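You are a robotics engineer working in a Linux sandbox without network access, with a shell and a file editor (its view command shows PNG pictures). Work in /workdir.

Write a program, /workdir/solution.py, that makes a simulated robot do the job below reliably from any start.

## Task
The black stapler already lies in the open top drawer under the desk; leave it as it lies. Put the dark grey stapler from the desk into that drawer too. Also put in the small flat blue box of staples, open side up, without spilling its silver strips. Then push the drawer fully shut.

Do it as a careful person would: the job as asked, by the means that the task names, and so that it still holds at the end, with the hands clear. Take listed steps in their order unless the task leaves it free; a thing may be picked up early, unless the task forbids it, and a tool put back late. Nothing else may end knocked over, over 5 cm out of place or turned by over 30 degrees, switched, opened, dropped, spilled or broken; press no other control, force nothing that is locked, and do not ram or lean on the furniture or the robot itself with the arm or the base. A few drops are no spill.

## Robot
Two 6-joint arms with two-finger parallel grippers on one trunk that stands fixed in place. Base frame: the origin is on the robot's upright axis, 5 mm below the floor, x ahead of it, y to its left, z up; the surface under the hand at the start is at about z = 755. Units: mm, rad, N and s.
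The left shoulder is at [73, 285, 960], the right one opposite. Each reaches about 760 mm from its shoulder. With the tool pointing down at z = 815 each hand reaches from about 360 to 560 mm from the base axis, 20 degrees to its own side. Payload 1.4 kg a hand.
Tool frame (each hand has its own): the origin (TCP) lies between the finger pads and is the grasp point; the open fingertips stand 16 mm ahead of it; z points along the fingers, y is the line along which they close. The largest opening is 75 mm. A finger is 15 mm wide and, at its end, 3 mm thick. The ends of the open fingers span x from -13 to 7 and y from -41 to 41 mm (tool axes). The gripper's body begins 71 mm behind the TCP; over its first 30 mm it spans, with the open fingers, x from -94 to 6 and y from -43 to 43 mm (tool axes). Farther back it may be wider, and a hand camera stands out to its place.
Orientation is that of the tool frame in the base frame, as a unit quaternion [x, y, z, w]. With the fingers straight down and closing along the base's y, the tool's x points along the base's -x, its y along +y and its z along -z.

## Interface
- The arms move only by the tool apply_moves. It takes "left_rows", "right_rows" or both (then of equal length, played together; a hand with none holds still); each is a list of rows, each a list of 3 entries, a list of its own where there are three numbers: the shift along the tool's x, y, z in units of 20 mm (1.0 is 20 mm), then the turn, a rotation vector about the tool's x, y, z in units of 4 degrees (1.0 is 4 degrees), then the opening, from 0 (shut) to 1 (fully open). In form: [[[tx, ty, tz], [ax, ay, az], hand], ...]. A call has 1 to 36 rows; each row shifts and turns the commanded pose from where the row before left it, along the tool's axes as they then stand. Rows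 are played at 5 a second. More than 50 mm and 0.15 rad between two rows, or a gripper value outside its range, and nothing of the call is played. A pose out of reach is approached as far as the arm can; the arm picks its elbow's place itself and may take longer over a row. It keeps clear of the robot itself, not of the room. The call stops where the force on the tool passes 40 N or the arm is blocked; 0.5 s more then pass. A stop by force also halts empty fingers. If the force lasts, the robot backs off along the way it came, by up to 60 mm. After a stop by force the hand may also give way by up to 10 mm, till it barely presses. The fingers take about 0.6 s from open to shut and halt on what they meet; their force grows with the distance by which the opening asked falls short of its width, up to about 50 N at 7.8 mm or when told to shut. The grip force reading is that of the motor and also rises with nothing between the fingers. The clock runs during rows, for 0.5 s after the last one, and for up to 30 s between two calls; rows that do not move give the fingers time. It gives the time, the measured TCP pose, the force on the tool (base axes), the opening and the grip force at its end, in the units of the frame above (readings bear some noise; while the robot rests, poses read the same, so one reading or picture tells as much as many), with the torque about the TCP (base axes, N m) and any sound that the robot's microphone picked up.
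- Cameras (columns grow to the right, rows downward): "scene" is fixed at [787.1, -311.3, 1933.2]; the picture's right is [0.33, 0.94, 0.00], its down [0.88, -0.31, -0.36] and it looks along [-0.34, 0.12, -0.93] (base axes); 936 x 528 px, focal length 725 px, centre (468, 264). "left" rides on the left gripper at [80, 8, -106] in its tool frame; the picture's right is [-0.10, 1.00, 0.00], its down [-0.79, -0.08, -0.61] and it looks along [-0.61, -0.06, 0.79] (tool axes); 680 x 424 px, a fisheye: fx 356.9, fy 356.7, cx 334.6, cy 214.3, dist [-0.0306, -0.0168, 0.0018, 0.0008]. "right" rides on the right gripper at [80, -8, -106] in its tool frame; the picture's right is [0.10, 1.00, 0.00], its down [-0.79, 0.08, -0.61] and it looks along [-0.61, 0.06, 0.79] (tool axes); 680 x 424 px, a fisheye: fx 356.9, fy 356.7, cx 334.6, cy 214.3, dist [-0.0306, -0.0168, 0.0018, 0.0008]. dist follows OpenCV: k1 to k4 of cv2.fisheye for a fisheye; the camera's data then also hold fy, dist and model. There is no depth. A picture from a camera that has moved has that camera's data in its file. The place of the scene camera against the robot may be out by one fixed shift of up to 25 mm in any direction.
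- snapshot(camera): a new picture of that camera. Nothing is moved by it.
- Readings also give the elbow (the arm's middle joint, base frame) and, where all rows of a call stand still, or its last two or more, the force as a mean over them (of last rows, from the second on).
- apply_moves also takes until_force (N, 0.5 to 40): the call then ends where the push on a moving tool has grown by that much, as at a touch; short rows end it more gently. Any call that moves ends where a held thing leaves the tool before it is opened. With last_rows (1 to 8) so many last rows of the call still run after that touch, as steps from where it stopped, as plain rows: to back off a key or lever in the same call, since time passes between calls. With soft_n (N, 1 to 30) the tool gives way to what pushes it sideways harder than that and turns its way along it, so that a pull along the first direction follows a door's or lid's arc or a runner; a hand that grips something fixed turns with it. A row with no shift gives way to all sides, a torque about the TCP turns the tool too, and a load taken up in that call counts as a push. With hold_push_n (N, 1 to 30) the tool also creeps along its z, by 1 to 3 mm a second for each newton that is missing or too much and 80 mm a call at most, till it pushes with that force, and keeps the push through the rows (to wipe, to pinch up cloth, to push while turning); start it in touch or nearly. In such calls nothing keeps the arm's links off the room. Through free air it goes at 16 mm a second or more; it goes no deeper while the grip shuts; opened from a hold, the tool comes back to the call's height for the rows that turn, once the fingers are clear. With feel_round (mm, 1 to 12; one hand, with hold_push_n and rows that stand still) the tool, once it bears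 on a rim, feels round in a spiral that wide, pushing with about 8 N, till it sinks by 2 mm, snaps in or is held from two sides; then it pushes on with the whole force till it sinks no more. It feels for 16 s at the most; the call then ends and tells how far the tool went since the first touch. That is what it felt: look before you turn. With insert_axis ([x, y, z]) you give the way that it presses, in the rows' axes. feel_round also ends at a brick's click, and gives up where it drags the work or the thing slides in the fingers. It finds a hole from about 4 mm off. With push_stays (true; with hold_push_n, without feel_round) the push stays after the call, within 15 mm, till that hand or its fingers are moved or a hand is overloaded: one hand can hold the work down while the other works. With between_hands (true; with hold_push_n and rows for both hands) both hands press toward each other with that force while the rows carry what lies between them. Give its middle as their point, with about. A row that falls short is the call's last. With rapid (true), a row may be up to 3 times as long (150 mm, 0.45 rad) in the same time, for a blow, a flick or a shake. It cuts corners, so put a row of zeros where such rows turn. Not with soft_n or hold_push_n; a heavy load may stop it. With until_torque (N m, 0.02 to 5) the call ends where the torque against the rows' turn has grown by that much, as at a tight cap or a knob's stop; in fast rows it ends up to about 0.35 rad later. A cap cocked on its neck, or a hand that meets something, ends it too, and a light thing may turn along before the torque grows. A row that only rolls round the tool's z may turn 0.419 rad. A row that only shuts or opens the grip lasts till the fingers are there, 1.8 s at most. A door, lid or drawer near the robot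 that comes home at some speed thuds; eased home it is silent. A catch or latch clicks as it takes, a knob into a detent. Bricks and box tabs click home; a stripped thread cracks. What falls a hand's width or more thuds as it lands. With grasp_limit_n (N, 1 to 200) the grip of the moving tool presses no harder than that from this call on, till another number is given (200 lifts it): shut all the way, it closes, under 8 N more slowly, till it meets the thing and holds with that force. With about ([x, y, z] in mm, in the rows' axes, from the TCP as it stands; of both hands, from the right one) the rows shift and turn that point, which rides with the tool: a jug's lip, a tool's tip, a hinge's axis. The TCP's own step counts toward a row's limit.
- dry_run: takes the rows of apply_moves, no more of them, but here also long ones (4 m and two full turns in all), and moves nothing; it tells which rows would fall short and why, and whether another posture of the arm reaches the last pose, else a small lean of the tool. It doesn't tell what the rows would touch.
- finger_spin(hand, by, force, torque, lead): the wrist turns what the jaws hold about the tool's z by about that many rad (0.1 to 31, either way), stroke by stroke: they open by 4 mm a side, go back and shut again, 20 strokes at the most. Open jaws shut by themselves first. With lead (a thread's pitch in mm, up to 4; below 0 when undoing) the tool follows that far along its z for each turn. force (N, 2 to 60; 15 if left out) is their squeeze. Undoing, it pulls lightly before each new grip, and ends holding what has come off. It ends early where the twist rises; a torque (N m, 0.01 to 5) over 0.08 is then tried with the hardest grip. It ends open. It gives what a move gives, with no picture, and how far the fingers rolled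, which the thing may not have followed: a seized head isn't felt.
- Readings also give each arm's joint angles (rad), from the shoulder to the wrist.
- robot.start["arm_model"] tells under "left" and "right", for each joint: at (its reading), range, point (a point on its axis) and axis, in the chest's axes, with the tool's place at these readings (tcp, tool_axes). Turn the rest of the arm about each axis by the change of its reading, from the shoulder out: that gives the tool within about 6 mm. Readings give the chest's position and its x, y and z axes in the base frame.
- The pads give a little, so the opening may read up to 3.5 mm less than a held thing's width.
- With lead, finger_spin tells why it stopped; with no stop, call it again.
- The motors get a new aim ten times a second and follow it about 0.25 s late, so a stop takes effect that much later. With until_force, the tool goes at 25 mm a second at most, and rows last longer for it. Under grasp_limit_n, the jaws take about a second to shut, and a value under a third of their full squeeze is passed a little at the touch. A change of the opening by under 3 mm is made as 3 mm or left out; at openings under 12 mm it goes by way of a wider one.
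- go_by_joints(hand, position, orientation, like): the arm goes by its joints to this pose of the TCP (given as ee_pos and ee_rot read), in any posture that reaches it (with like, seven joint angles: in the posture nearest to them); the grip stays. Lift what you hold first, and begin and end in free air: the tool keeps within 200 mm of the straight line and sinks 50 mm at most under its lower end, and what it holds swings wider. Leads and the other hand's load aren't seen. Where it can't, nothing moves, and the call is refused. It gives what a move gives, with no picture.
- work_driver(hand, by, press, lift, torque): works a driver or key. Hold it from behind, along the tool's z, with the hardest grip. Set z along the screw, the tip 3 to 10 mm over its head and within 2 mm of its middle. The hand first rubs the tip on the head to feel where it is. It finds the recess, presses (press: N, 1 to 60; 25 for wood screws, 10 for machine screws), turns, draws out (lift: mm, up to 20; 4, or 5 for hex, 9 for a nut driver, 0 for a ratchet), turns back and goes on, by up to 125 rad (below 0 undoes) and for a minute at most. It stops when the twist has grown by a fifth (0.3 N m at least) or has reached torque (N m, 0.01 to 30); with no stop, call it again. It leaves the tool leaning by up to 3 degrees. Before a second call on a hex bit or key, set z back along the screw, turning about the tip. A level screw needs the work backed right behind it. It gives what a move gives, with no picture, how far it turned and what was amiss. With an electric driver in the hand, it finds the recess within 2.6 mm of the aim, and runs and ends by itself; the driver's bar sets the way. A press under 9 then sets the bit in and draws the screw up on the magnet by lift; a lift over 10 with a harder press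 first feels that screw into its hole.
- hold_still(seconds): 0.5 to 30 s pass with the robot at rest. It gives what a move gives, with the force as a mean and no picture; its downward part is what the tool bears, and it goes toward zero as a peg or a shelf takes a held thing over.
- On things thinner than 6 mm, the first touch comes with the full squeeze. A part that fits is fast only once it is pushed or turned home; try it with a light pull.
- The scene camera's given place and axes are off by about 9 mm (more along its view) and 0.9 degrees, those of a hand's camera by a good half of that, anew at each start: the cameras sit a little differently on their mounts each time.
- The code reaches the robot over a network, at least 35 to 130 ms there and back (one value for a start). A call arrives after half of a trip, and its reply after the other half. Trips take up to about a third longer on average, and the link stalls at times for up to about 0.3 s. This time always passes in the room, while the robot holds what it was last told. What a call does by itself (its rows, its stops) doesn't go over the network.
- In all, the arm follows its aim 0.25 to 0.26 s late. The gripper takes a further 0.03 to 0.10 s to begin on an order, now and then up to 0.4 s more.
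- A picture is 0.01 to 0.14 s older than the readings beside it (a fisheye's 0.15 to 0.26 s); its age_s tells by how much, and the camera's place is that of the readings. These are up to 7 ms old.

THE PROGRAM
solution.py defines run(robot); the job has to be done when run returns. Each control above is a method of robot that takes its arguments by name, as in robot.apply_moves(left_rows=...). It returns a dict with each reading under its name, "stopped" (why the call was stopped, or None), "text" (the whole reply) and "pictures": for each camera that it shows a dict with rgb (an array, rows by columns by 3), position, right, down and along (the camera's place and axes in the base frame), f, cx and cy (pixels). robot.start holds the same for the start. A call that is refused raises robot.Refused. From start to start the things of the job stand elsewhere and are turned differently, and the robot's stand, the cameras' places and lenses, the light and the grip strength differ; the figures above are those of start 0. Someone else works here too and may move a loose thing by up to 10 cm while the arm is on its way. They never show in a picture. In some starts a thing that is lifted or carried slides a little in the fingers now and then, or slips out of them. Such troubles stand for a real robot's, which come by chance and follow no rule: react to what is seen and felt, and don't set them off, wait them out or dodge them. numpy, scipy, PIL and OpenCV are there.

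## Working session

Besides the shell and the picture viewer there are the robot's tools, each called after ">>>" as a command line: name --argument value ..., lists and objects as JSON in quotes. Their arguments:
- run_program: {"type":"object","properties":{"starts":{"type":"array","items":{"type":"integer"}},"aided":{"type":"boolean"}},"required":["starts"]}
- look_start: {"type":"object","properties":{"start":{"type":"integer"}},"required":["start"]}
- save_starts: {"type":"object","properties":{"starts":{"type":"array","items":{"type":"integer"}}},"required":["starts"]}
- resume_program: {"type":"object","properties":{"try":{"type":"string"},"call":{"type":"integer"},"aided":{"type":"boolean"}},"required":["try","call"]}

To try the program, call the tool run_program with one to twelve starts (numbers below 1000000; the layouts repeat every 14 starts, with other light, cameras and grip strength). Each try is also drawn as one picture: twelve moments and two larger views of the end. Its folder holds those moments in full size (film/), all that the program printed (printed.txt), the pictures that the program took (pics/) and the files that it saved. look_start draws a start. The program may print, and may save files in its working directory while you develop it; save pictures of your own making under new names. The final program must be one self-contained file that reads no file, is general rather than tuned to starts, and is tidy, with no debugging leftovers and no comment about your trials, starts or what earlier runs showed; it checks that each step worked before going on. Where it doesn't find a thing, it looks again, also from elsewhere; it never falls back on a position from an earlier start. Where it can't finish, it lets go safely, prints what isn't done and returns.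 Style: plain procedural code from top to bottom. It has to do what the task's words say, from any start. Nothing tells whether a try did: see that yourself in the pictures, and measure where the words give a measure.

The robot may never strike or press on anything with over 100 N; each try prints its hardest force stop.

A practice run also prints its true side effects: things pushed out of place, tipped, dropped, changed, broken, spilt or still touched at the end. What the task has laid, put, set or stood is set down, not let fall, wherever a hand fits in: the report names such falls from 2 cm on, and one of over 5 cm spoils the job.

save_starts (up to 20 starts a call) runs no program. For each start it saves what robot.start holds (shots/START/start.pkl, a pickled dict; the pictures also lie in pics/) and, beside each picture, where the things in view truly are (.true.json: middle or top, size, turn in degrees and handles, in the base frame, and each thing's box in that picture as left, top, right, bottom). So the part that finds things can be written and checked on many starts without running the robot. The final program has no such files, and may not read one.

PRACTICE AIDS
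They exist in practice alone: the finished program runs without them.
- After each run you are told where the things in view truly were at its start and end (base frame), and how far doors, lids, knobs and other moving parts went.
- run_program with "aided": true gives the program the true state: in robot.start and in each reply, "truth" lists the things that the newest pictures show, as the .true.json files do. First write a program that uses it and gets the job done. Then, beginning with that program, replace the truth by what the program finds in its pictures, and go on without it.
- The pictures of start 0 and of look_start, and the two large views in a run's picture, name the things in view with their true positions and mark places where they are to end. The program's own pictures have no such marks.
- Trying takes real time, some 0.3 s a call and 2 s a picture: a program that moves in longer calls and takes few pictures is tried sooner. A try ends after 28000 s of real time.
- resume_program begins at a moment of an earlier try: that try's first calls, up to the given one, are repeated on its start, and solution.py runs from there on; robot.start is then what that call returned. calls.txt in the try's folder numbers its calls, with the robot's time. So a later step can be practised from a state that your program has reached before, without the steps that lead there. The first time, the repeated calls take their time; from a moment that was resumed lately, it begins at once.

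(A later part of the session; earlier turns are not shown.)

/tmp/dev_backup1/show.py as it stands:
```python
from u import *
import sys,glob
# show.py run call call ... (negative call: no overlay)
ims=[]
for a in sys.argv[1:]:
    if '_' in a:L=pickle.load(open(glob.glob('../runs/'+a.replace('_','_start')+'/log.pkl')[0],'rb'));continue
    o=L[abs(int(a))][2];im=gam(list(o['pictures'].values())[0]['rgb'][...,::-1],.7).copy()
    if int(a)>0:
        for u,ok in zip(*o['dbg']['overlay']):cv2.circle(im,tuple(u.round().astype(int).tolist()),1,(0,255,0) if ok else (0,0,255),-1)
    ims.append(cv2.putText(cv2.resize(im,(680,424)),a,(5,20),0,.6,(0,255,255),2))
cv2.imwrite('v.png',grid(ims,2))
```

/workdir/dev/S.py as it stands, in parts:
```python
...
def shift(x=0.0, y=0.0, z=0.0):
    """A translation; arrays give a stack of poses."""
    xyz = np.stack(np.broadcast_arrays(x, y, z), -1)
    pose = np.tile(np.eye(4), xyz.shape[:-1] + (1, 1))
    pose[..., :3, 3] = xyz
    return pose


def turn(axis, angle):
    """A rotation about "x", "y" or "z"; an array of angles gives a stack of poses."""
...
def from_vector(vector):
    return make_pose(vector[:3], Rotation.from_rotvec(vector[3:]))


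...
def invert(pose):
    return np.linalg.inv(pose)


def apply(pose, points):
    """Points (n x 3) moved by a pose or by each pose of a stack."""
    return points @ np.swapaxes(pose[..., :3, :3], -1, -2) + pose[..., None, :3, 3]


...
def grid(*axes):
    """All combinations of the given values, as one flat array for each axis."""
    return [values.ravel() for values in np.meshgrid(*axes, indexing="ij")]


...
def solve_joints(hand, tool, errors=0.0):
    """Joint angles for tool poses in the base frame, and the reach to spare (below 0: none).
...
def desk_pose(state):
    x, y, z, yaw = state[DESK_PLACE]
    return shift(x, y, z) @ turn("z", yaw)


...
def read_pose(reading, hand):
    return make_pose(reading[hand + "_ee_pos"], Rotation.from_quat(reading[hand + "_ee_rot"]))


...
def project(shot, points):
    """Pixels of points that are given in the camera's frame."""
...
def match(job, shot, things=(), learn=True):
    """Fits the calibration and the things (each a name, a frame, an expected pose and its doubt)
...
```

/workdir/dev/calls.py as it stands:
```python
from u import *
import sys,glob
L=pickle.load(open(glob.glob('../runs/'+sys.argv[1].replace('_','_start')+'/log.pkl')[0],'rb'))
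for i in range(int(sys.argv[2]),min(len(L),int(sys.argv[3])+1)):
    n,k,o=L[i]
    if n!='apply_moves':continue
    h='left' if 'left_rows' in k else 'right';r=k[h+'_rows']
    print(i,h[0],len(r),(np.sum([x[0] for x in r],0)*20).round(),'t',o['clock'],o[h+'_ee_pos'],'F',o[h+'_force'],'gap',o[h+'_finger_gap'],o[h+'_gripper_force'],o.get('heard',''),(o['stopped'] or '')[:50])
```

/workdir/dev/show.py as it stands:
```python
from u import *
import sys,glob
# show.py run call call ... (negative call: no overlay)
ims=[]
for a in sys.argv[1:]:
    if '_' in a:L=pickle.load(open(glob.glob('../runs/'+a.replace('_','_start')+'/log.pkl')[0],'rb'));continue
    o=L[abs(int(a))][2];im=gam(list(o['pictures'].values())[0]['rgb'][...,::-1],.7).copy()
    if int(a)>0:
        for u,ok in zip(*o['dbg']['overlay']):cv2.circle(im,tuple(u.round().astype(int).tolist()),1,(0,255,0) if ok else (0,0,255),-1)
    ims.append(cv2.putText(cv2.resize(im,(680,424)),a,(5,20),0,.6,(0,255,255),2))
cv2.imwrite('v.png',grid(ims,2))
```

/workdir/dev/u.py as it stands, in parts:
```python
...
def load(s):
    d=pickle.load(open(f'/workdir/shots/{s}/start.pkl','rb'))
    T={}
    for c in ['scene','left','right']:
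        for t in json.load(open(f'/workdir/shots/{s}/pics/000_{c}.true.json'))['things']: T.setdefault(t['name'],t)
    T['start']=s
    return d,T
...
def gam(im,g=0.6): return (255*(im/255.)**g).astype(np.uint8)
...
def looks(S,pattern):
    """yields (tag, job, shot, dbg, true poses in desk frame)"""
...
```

View /workdir/dev/v.png

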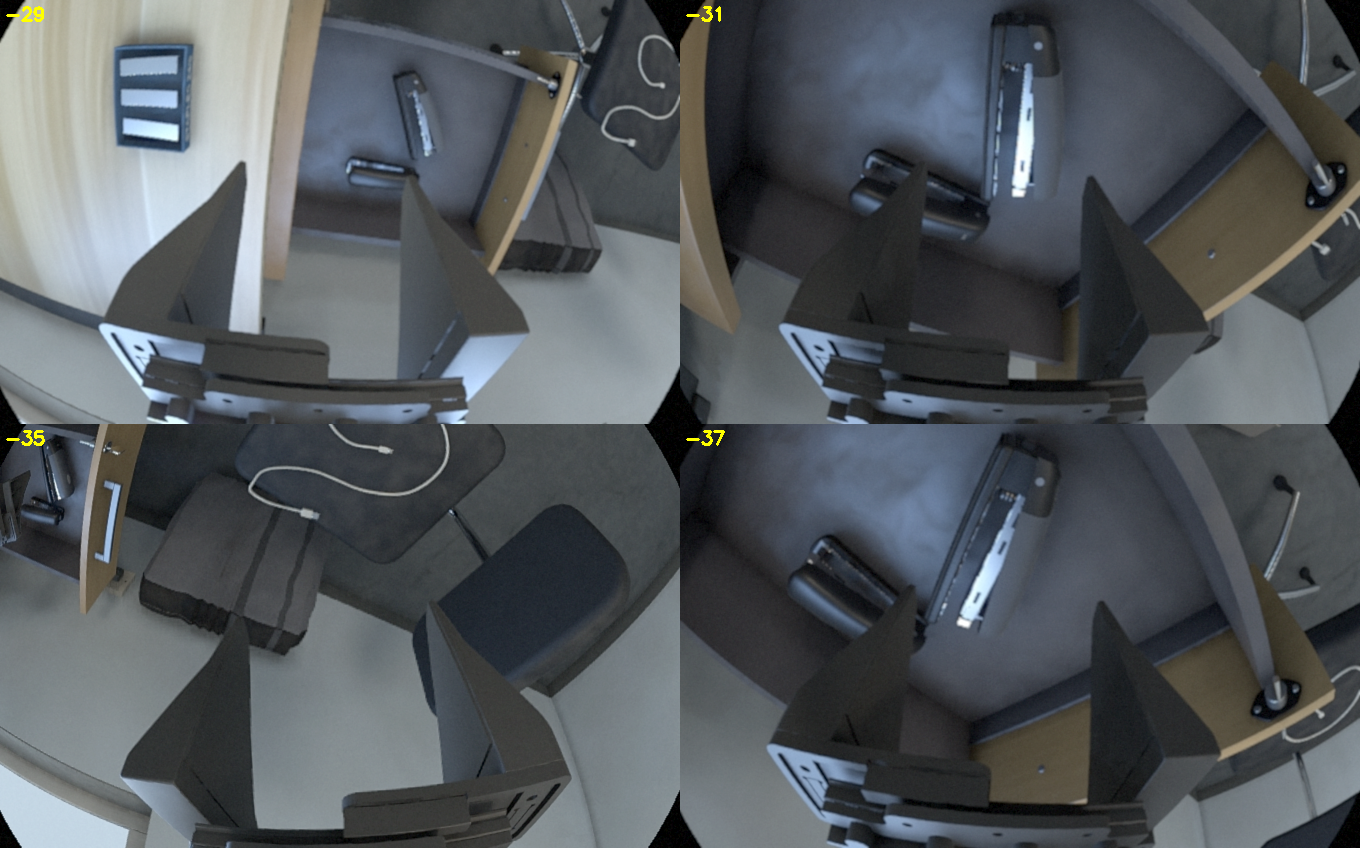

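```bash
cd /workdir/dev && grep -n -A4 "^STAPLER_BASE\|^STAPLER_LEVER\|^FINGER_TIP \|^FINGER_ROOT" S.py | head -24; python3 calls.py 013_113 46 52; for r in 010_start4 011_start102 011_start106 009_start4; do echo $r; grep -E "^[0-9]+ (take|look)" ../runs/$r/out.txt | grep -E "take|\(" | cut -c1-110 | awk '/take/{n=4} n>0{print; n--}'; done
```

```text
182:FINGER_TIP = [(5, 0, 16), (5, 1.5, 16), (0, 0, 14.8), (-6.3, 0, 11.3), (8, 6.6, -13.7), (6, 0, -13),
183-              (-23.6, 0, -12.7), (7, 2.3, 11)]
184:FINGER_ROOT = [(8, 6.6, -13.7), (6, 0, -13), (-23.6, 0, -12.7), (7.7, 23.2, -52.1), (5, 1, -52),
185-               (-70.4, 4.4, -57)]
186-FINGERS = {side: [solid(np.array(FINGER_TIP) * [1, side, 1], (GREY, -1), "hand"),
187-                  solid(np.array(FINGER_ROOT) * [1, side, 1], (GREY, -1), "hand"),
188-                  solid(np.array(block((-70, 4), (0, 33), (-75, -52))) * [1, side, 1], None, "hand")]
--
193:STAPLER_BASE = [(-68, 17, 1), (-65, 20, 1), (61.5, 20, 1), (68, 8, 1.5), (-69, 17, 16),
194-                (-64, 20.8, 16), (62, 21, 8), (68.6, 9.7, 9.7)]
195:STAPLER_LEVER = [(-68, 18, 18), (-69, 17.3, 32.9), (-63, 9.9, 40.2), (61.3, 19.9, 41.1),
196-                 (66.7, 8.4, 43), (64.7, 9.6, 56), (58, 18.8, 53), (0, 20, 30), (0, 18.2, 47),
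197-                 (0, 10.9, 54.5), (43, 9, 58)]
198-STAPLER_FORMS = {"stapler": np.eye(4), "black stapler": np.diag([0.86, 0.8, 0.92, 1]),
199-                 "stapler on its left side": shift(0, -29, 21) @ turn("x", -np.pi / 2),
46 r 1 [-5.  0. -8.] t 107.4 [452.8, -39.9, 482.9] F [6.7, 2.4, -2.4] gap 65.7 0.0  
47 r 3 [-0.  0. -0.] t 109.6 [450.9, -40.8, 482.6] F [-1.2, -0.5, 1.1] gap 39.0 35.5  
48 r 6 [-23.  -4. -41.] t 111.4 [443.5, -46.8, 516.3] F [2.9, 1.1, -7.6] gap 39.0 35.3  
50 r 19 [-70. -41. -63.] t 116.7 [471.3, -27.4, 597.1] F [-0.4, -0.2, -0.2] gap 0.0 41.5  stopped in row 8 (right hand): the held thing left
51 r 2 [0. 0. 0.] t 118.1 [471.3, -27.6, 597.2] F [-1.7, -1.0, 1.1] gap 66.3 0.1  
52 r 4 [-13.   1. -19.] t 119.5 [471.5, -27.7, 613.9] F [3.3, 1.0, -2.1] gap 66.3 0.1  
010_start4
19 take left [-220.5, -256.6, 299.1, -101.0, 30.7, 7.8] err [1.5, 2.3, -2.4, -0.0, 0.4, 0.4] gap 40.3 F [-2.9,
23 look left q 0.78 slid -0.1 [('stapler', [-0.9, 0.5, 0.8, 0.2, -1.2, 0.5], '0.37 1.03')]
24 look left q 0.78 slid -0.1 [('stapler', [-1.0, 0.5, 0.9, 0.2, -1.0, 0.5], '0.35 1.05')]
26 look left q 0.77 slid 0.1 [('stapler', [-0.9, 0.2, 1.0, -1.1, -1.5, 0.5], '0.44 1.24')]
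52 take right [-90.3, -265.7, 296.0, -0.2, 12.0, 0.0] err [-0.9, 1.0, 0.7, 0.1, -0.4, 0.2] gap 64.8 F [-1.7, 0
55 look right q 0.74 slid 0.6 [('box', [-0.2, 0.3, -0.1, 0.0, 0.6, -0.0], '0.83 0.98')]
56 look right q 0.74 slid 1.0 [('box', [-0.2, 0.3, -0.1, -0.1, 0.6, -0.1], '0.87 0.98')]
58 look right q 0.75 slid 0.7 [('box', [0.3, 0.2, 0.1, 0.0, -0.0, -0.1], '0.84 0.99')]
011_start102
21 take right [-222.7, -283.2, 296.3, 78.5, 0.1, -0.1] err [0.9, 0.7, 1.1, 0.2, 0.1, -0.1] gap 40.2 F [0.7, 0.
24 look right q 0.90 slid -0.8 [('stapler', [-3.6, 1.9, -4.3, -0.5, -3.8, -2.0], '0.35 0.94')]
25 look right q 0.87 slid -0.8 [('stapler', [-3.7, 1.8, -4.2, -0.5, -3.9, -1.9], '0.33 0.93')]
38 look right q 0.85 slid -0.2 [('stapler', [0.3, -1.6, 0.0, 0.0, -0.0, -1.4], '0.86 1.43')]
53 take left [-201.6, -198.6, 294.5, 178.7, -11.9, -0.3] err [-0.0, -1.5, -1.5, 0.0, 0.2, -0.5] gap 40.0 F [0.
56 look left q 0.79 slid 1.4 [('stapler', [-6.8, -0.9, -1.2, -0.9, -9.4, -0.8], '0.19 0.91')]
57 look left q 0.83 slid 2.3 [('stapler', [2.9, 0.0, 0.8, 0.5, -6.5, -0.1], '0.27 0.91')]
59 look left q 0.61 slid 2.5 [('stapler', [-11.7, 0.1, -5.7, -0.0, -5.4, 0.8], '0.18 0.87')]
83 take right [-105.3, -265.3, 295.8, -0.1, 11.9, -0.1] err [1.9, 0.2, 1.6, 0.2, 0.1, 0.2] gap 64.6 F [-1.3, -
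86 look right q 0.64 slid 2.8 [('box', [2.0, -0.4, -1.4, -0.8, 1.0, -0.7], '0.77 0.90')]
87 look right q 0.63 slid 2.8 [('box', [2.0, -0.3, -1.3, -0.8, 1.0, -0.8], '0.72 0.90')]
89 look right q 0.70 slid 2.6 [('box', [1.6, -0.4, -2.2, -0.5, 4.2, -0.4], '0.79 0.89')]
011_start106
23 take right [-257.6, -377.8, 295.8, -42.8, -0.1, 0.2] err [0.2, 1.4, 1.1, -0.4, 0.1, 0.3] gap 40.6 F [-0.5, 
29 look right q 0.77 slid 0.1 [('stapler', [1.7, 0.5, -0.0, -0.0, -0.0, 0.5], '0.82 1.41')]
31 look right q 0.81 slid 0.1 [('stapler', [1.1, 0.1, -0.1, -0.0, -0.0, 0.5], '0.97 1.37')]
33 look right q 0.82 slid 0.1 [('stapler', [0.6, -0.6, -0.1, -0.0, -0.0, 0.4], '0.98 1.27')]
41 take right [-190.3, -338.5, 295.3, -37.4, -0.1, 0.1] err [0.9, -0.7, 0.8, -0.1, 0.3, -0.0] gap 40.0 F [-2.0
44 look right q 0.75 slid 0.3 [('stapler', [1.0, -0.7, -2.5, 0.1, -0.3, 0.0], '0.77 1.01')]
45 look right q 0.75 slid 0.3 [('stapler', [1.0, -0.7, -2.4, 0.1, -0.3, 0.1], '0.73 1.01')]
47 look right q 0.91 slid 0.2 [('stapler', [1.7, -0.3, -2.8, -0.6, -0.7, -0.7], '0.67 1.01')]
70 take right [-89.4, -265.7, 296.0, -0.2, 11.9, -0.1] err [0.5, -0.2, 0.9, 0.3, 0.2, 0.0] gap 65.0 F [-0.4, 0
73 look right q 0.73 slid 0.9 [('box', [12.6, 0.7, -17.0, -0.2, -2.1, -0.4], '0.87 0.99')]
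75 look right q 0.72 slid 1.4 [('box', [5.7, -0.3, -14.2, 0.1, -8.8, 0.2], '0.89 0.91')]
77 look right q 0.67 slid 1.8 [('box', [5.0, 0.7, -15.0, 0.3, -8.0, 0.2], '0.93 0.99')]
009_start4
22 take left [-220.7, -256.8, 312.2, -100.6, 23.7, 11.7] err [-1.5, -0.1, -4.1, -0.4, -0.5, 0.4] gap 40.5 F [1
```

```bash
cd /workdir/dev && python3 - <<'E'
import pickle
L=pickle.load(open('/workdir/runs/013_start113/log.pkl','rb'))
print(L[50][2]['text'][:900]); import numpy as np
print(np.round([np.r_[r[0],r[1],r[2]] for r in L[50][1]['right_rows']][:10],2))
print([t for t in L[49][2]['truth'] if 'grey' in t['name']][:2])
E
python3 show.py 013_113 -40 -49 -56 -58
```

```text
clock: 116.7
left_ee_pos: [294.4, 442.1, 957.6]
left_ee_rot: [-0.257, 0.964, 0.018, 0.061]
left_force: [1.6, -0.4, -0.3]
left_wrist_torque: [0.01, 0.0, 0.0]
left_finger_gap: 75.0
left_gripper_force: 0.1
left_joint angles: [-0.541, 0.061, 0.0, 1.838, 1.115, 1.571, -0.021]
left_elbow: [90.9, 318.0, 1223.9]
right_ee_pos: [471.3, -27.4, 597.1]
right_ee_rot: [0.699, -0.666, -0.204, -0.162]
right_force: [-0.4, -0.2, -0.2]
right_wrist_torque: [0.02, -0.01, 0.02]
right_finger_gap: 0.0
right_gripper_force: 41.5
right_joint angles: [0.496, 1.391, 0.0, 1.169, 0.38, 1.079, -1.075]
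right_elbow: [305.8, -166.9, 1007.0]
right joints allow a turn about the tool's z of: [3.142, -0.873]
chest position: [0.2, -0.0, 960.0]
chest axes: [[1.0, 0.0, 0.0], [0.0, 1.0, 0.0], [0.0, 0.0, 1.0]]
stopped in row 8 (right hand): the held thing left the tool; the commanded pose is now the measured one
[[ 0.22  0.46  0.33 -0.33  0.1   0.24  0.  ]
 [-0.3  -0.24 -0.3   0.04 -0.    0.04  0.  ]
 [-0.44 -0.35 -0.46  0.08 -0.01  0.08  0.  ]
 [-0.58 -0.41 -0.62  0.16 -0.01  0.21  0.  ]
 [-0.53 -0.32 -0.6   0.24 -0.01  0.35  0.  ]
 [-0.44 -0.18 -0.55  0.33 -0.01  0.5   0.  ]
 [-0.36 -0.09 -0.5   0.38 -0.01  0.59  0.  ]
 [-0.28 -0.03 -0.45  0.41 -0.01  0.65  0.  ]
 [-0.23 -0.01 -0.41  0.43 -0.01  0.68  0.  ]
 [-0.2  -0.03 -0.37  0.44 -0.01  0.7   0.  ]]
[{'name': 'grey stapler', 'centre': [434.0, -20.0, 514.0], 'size': [42.0, 138.0, 32.0], 'yaw': 12.0, 'tilt': 2, 'foot_top_z': [497.0, 532.0]}, {'name': 'grey stapler release button', 'centre': [448.0, -88.0, 514.0], 'handles': [[449.0, -91.0, 514.0]], 'moves': 'slides', 'axis': [-0.21, 0.98, -0.01], 'now': -0.0, 'shut_open': [0.0, 3.0]}]
```

View /workdir/dev/v.png

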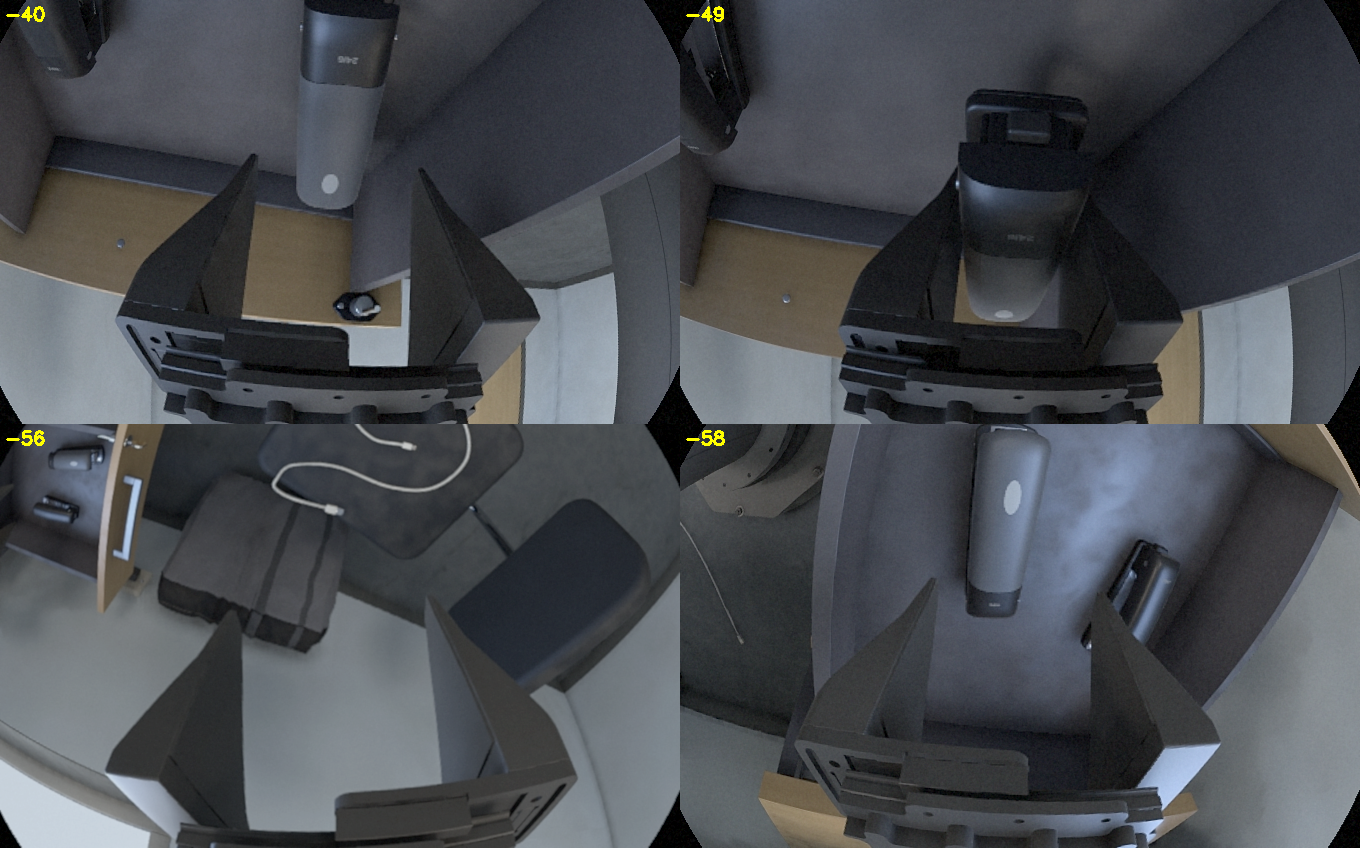

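```bash
cd /workdir/dev && cat u.py | head -60; cat refit.py
```

```text
import pickle,json,cv2,numpy as np
from scipy.spatial.transform import Rotation as Rot
np.set_printoptions(precision=2,suppress=True,linewidth=170)
def load(s):
    d=pickle.load(open(f'/workdir/shots/{s}/start.pkl','rb'))
    T={}
    for c in ['scene','left','right']:
        for t in json.load(open(f'/workdir/shots/{s}/pics/000_{c}.true.json'))['things']: T.setdefault(t['name'],t)
    T['start']=s
    return d,T
def Rz(a): c,s=np.cos(a),np.sin(a); return np.array([[c,-s,0],[s,c,0],[0,0,1.]])
def dframe(T):
    if T['start']>=14:
        T0=load(T['start']%14)[1];o,y=dframe(T0);return o+np.array(T['staple box']['centre'])-T0['staple box']['centre'],y
    o=np.array(T['top desk drawer']['top']); b=np.array(T['staple box']['centre']); k=np.array(T['drawer key']['handles'][0])
    v=k-b
    yaw=np.arctan2(v[1],v[0])-np.arctan2(484,-65.5)
    return o,yaw
def grid(ims,n):
    ims=list(ims)
    while len(ims)%n: ims.append(ims[0]*0)
    return np.vstack([np.hstack(ims[i:i+n]) for i in range(0,len(ims),n)])
def gam(im,g=0.6): return (255*(im/255.)**g).astype(np.uint8)
def cam_of(p):
    return dict(R=Rot.from_matrix(np.array([p['right'],p['down'],p['along']]).T).as_matrix(),t=np.array(p['position'],float),f=p['f'],fy=p.get('fy',p['f']),cx=p['cx'],cy=p['cy'],dist=p.get('dist'))
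def project(c,P):
    X=(np.asarray(P,float)-c['t'])@c['R']
    if c['dist'] is None: xy=X[...,:2]/np.maximum(X[...,2:],1)
    else:
        r=np.hypot(X[...,0],X[...,1])+1e-9; th=np.arctan2(r,X[...,2]); k=c['dist'];t2=th*th
        xy=X[...,:2]*(th*(1+t2*(k[0]+t2*(k[1]+t2*(k[2]+t2*k[3]))))/r)[...,None]
    return xy*[c['f'],c['fy']]+[c['cx'],c['cy']]
def moved(c,v):
    c=dict(c);c['t']=c['t']+v[:3];c['R']=Rot.from_rotvec(v[3:]).as_matrix()@c['R'];return c
def in_frame(c,o,R):
    c=dict(c);c['t']=(c['t']-o)@R;c['R']=R.T@c['R'];return c
SAVED=list(range(56))+[63,68,82,96]
def newjob(S,d):
    return {'state':np.zeros(S.STATE_SIZE),'doubt':np.diag(S.FIRST_DOUBT**2),'reading':d,'first joints':{h:S.read_joints(d,h) for h in S.HANDS}}
def truepose(S,T):
    o,y=dframe(T);D=S.shift(*o)@S.turn('z',y);st=T['grey stapler'];b=T['staple box']
    return D,S.invert(D)@S.shift(*st['centre'][:2],o[2]+280)@S.turn('z',np.radians(st['yaw']+90)),S.shift(-88,-266,280)
def overlay(L,k=1.5):
    im=cv2.resize(gam(L['shot']['rgb'][...,::-1].clip(0,255),.7),None,fx=k,fy=k)
    for u,ok in zip(L['edges']['pixel'],L['on_edge']):cv2.circle(im,tuple(int(round((a+.5)*k-.5)) for a in u),1,(0,255,0) if ok else (0,0,255),-1)
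    return im
def looks(S,pattern):
    """yields (tag, job, shot, dbg, true poses in desk frame)"""
    import glob
    for f in sorted(glob.glob('/workdir/runs/'+pattern+'/log.pkl')):
        L=pickle.load(open(f,'rb'));rd=L[0][2]
        for i,(n,k,o) in enumerate(L):
            if n=='apply_moves' and 'refused' not in o:rd=o
            if 'dbg' not in o:continue
            job=newjob(S,L[0][2]);job.update(reading=rd,state=o['dbg']['state'].copy(),doubt=o['dbg']['doubt'].copy(),things=dict(o['dbg']['known']),held=None)
            T=o.get('truth') or []
            if isinstance(T,dict):T=T.get('things',[])
            P={}
            for t in T:
                nm={'grey stapler':'stapler','staple box':'box','black stapler':'black stapler'}.get(t['name'])
from u import *
import S,sys
# refit.py name run call run call ...: crops with fresh fits
nm=sys.argv[1];ims=[]
for r,c in zip(sys.argv[2::2],sys.argv[3::2]):
    for tag,job,mk,dbg,P in looks(S,r.replace('_','_start')):
        if tag!=r+' '+c:continue
        shot=mk();f=S.match(job,shot,[S.lying_thing(nm,job['things'][nm])],learn=False)[1][0];L=S.LAST
        px=L['edges']['pixel'][L['edges']['body']==0];ok=L['on_edge'][L['edges']['body']==0];m=(px.min(0)+px.max(0))/2;k=250/np.ptp(px,axis=0).max()
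        im=cv2.warpAffine(gam(shot['rgb'][...,::-1].clip(0,255),.6),np.array([[k,0,170-k*m[0]],[0,k,170-k*m[1]]]),(340,340))
        for u,o in zip((px-m)*k+170,ok):cv2.circle(im,tuple(u.round().astype(int).tolist()),1,(0,255,0) if o else (0,0,255),-1)
        ims.append(cv2.putText(im,tag+' %.2f'%f['found'],(5,20),0,.6,(0,255,255),1))
cv2.imwrite('v.png',grid(ims,4))
```

```bash
cd /workdir/dev && sed -n '60,80p' u.py; cat > side.py <<'E'
from u import *
import S,sys
ims=[]
for tag,job,mk,dbg,P in looks(S,'013_start112'):
    c=int(tag.split()[1])
    if c not in (31,37,41):continue
    shot=mk();S.match(job,shot)
    L=pickle.load(open('/workdir/runs/013_start112/log.pkl','rb'))
    T={t['name']:t for t in L[c][2]['truth']}
    D=S.invert(S.desk_pose(job['state']))
    if c==31:
        for n,t in T.items():
            if 'grey' in n: print(n,S.apply(D,np.array([t['centre']])),t.get('size'),t.get('axis') and D[:3,:3]@t['axis'])
    pose=S.shift(-35,21,0)@S.turn('z',np.radians(25))
    k=5
    for z in (30,):
        x,y=np.meshgrid(np.arange(-90,90,1/k),np.arange(50,-50,-1/k))
        px=S.project(shot,S.apply(shot['view']@pose,np.c_[x.ravel(),y.ravel(),0*x.ravel()+z])).reshape(x.shape+(2,)).astype(np.float32)
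        im=gam(cv2.remap(shot['rgb'][...,::-1].clip(0,255),px[...,0],px[...,1],1),.6)
        for gx in range(-80,90,20):
            for gy in range(-40,50,10): cv2.circle(im,((gx+90)*k,(50-gy)*k),2 if gx==0 or gy==0 else 1,(0,255,255),-1)
        ims.append(im)
cv2.imwrite('v.png',cv2.resize(grid(ims[:2],2),None,fx=.8,fy=.8))
E
python3 side.py
```

```text
                nm={'grey stapler':'stapler','staple box':'box','black stapler':'black stapler'}.get(t['name'])
                if nm:P[nm]=S.invert(S.desk_pose(job['state']))@S.shift(*t['centre'])@S.shift(z=-(7 if nm=='box' else 16))@S.turn('z',np.radians(t['yaw']+(0 if nm=='box' else 90)))
            cam=k['camera']
            yield f.split('/')[-2].replace('start','')+' %d'%i,job,(lambda cam=cam,o=o,rd=rd:S.make_shot(cam,o['pictures'][cam],rd)),o['dbg'],P
grey stapler [[-30.98   9.67  20.27]] [42.0, 138.0, 32.0] None
grey stapler magazine [[-41.14  22.85  20.27]] None [ 0.02 -0.01 -1.  ]
grey stapler tray [[-25.2   24.21  20.27]] None [0.91 0.43 0.01]
grey stapler lever [[-36.44  38.3   20.27]] None [ 0.02 -0.01 -1.  ]
grey stapler release button [[-94.61 -20.87  19.27]] None [0.91 0.43 0.01]
```

View /workdir/dev/v.png

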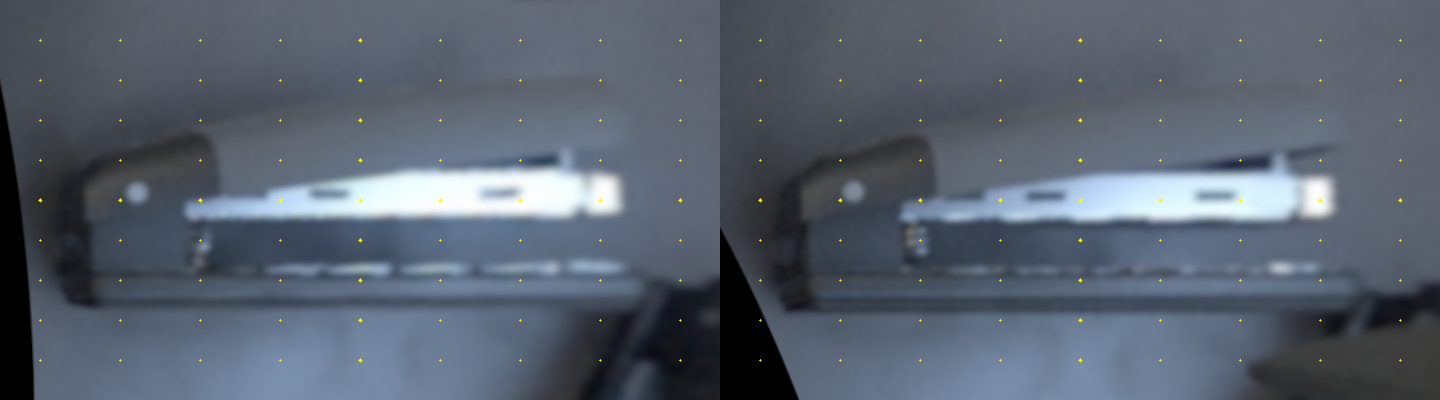

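```bash
cd /workdir/dev && sed -n '/PLAN box/,/PUSH/p' ../runs/013_start112/out.txt | grep -vE "None $| look |search|spot" | cut -c1-150 | sed -n '1,40p'
```

```text
82 PLAN box False ('right', 1, [0.0, 0.0, 16.0, -0.0, 6.0, 0.0], [-57.6, -2.9, 16.0, -75.0, 6.0, 0.0])
83 travel right [-88.4, -265.8, 365.0, -0.1, 6.0, 0.0] err [0.7, -0.3, 2.0, 0.0, 0.6, 0.4] gap 74.7 F [-1.4, 1.0, -1.0]
85   steer [0.0, -0.6, -0.5, 0.2, -0.0, -0.2] was [1.7, -1.5, 23.5]
87   steer [0.2, 0.8, 0.4, 0.1, -0.1, 0.1] was [1.7, 0.6, 18.6]
89   steer [0.1, 1.2, 0.0, -0.4, -0.1, -0.1] was [0.4, 0.8, 4.1]
90   steer [0.4, -0.5, 0.1, 0.2, -0.1, 0.1] was [1.1, 1.2, 14.8]
94 touch_down right [-88.5, -265.7, 295.0, 0.0, 5.9, -0.1] err [-0.1, -0.4, 0.1, 0.0, -0.1, 0.1] gap 74.7 F [-0.1, -1.2, 2.4]
95 take right [-88.5, -265.7, 295.0, 0.0, 5.9, -0.1] err [0.8, 0.3, 0.8, 0.2, 0.1, 0.1] gap 64.8 F [0.6, 0.0, 1.3]
97 HOLD box ([1.1, 0.2, -0.3, -0.1, -0.9, 0.0], '1.00')
     TRUE staple box [-90.0, -265.0, 324.0, 180.0, 2.0]
98 travel right [-57.6, -2.9, 149.8, -75.0, 6.0, 0.0] err [-3.2, 0.7, -2.1, 0.2, -0.1, 0.3] gap 64.8 F [-6.5, -4.1, 4.7]
99 HOLD box ([-0.2, 0.6, 0.5, 0.8, -1.0, 0.1], '0.92')
     TRUE staple box [-55.0, -7.0, 145.0, 105.0, 1.0]
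100   steer [2.3, -0.6, -1.6, 0.0, 0.0, -0.4] was [11.0, -0.4, 65.0]
101 HOLD box ([0.1, -0.2, 0.3, 0.5, -0.8, 0.1], '0.93')
     TRUE staple box [-56.0, -3.0, 81.0, 105.0, 1.0]
102   steer [0.2, -1.4, -5.0, 0.1, 0.0, -0.1] was [2.4, -1.4, 39.2]
103   steer [4.8, -16.7, -25.9, -0.6, 1.1, -0.6] was [3.2, -2.7, 27.9]
104   steer [9.2, -16.0, -24.5, -0.8, 1.7, -0.9] was [-2.2, -17.5, 26.4]
107 touch_down right [-57.6, -2.9, 16.6, -75.0, 6.0, 0.0] err [13.6, -19.3, -34.0, -0.7, 3.1, -1.7] gap 64.8 F [1.8, -0.5, 22.5]
108 HOLD box ([0.5, 0.2, 1.4, 0.3, -5.0, 0.2], '0.97')
     TRUE grey stapler [-14.0, 29.0, 21.0, -112.0, 91.0]
     TRUE staple box [-40.0, 14.0, 48.0, 106.0, 2.0]
     TRUE black stapler [74.0, -9.0, 17.0, -91.0, 0.0]
109   steer [-18.9, 39.9, 63.2, 1.3, -4.8, 4.4] was [-22.7, -14.6, -130.5]
110 travel right [-88.4, -265.8, 343.4, -0.1, 6.0, 0.0] err [-0.6, -1.0, 4.2, 0.1, 0.4, 0.3] gap 64.8 F [3.8, 0.0, -0.6]
111 HOLD box ([0.8, 0.1, 0.8, -0.1, -2.7, -0.1], '1.00')
     TRUE grey stapler [-47.0, 5.0, 21.0, -111.0, 91.0]
     TRUE staple box [-87.0, -264.0, 333.0, 180.0, 1.0]
112   steer [-0.2, 0.4, -1.6, -0.0, -0.1, 0.2] was [1.4, -1.7, 10.0]
113   steer [-0.8, 0.4, -0.3, -0.0, -0.2, 0.2] was [3.2, 0.8, 25.0]
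118 touch_down right [-88.4, -265.8, 297.2, -0.1, 6.0, 0.0] err [0.5, 1.1, 2.7, -0.1, -0.1, 0.2] gap 64.8 F [-0.7, 0.3, 2.6]
119 HOLD box ([0.9, -0.1, 1.1, -0.1, -2.2, 0.0], '1.00')
     TRUE staple box [-88.0, -268.0, 289.0, 180.0, 2.0]
121   steer [4.4, -0.9, 7.5, -0.3, 1.2, -0.1] was [-2.5, -0.5, -19.6]
122   steer [1.4, 1.3, -0.3, 0.2, -0.3, -0.1] was [-11.8, -2.8, -82.4]
123 PLAN box False ('right', 15, [-15.0, 0.0, 16.0, -0.0, 30.0, 0.0], [-46.6, 92.1, 16.0, 90.0, 30.0, 0.0])
124 travel right [-104.1, -267.6, 365.0, 0.2, 30.0, 0.0] err [1.1, 0.1, 1.8, 0.4, 0.8, 0.2] gap 74.7 F [3.9, 0.0, -0.3]
126   steer [-0.0, 2.0, 0.5, 0.1, -0.1, -0.2] was [12.9, 1.0, 21.5]
127   steer [-0.4, -0.1, 0.5, 0.0, -0.1, -0.0] was [-0.0, 1.6, -0.0]
```

```bash
cd /workdir/dev && cat > lag.py <<'E'
from u import *
import S,glob
out=[]
for f in sorted(glob.glob('/workdir/runs/011_start10[013459]/log.pkl')):
    L=pickle.load(open(f,'rb'));aim={h:S.read_pose(L[0][2],h) for h in S.HANDS}
    for n,k,o in L[1:]:
        if n!='apply_moves':continue
        h='left' if 'left_rows' in k else 'right'
        for r in k[h+'_rows']: aim[h]=aim[h]@S.from_vector(np.r_[np.array(r[0])*20,np.radians(np.array(r[1])*4)])
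        if o['stopped']: aim[h]=S.read_pose(o,h)
        a,b=S.solve_joints(h,np.array([aim[h],S.read_pose(o,h)]))[0]
        out.append(np.r_[np.degrees(a-b),aim[h][:3,3]-S.read_pose(o,h)[:3,3]])
out=np.array(out)
for p in (0,1,5,50,95,99,100):print(p,np.percentile(out,p,axis=0))
E
python3 lag.py
```

```text
0 [ -1.78  -1.82  -2.08  -5.13  -2.08  -0.81  -8.51 -21.91 -24.69]
1 [ -0.48  -1.27  -1.86  -4.23  -1.43  -0.6   -5.65 -18.09 -17.39]
5 [ -0.34  -0.99  -1.4   -2.31  -0.65  -0.46  -3.71 -11.8   -9.53]
50 [ 0.03  0.42 -0.07 -0.21 -0.05 -0.   -0.86 -0.15 -1.72]
95 [0.73 1.49 0.86 0.7  0.52 0.44 7.88 2.98 9.31]
99 [ 0.99  2.55  1.6   1.05  1.22  0.6  17.65  4.38 18.83]
100 [ 1.39  3.81  1.75  1.35  3.13  0.68 28.08  5.68 28.61]
```

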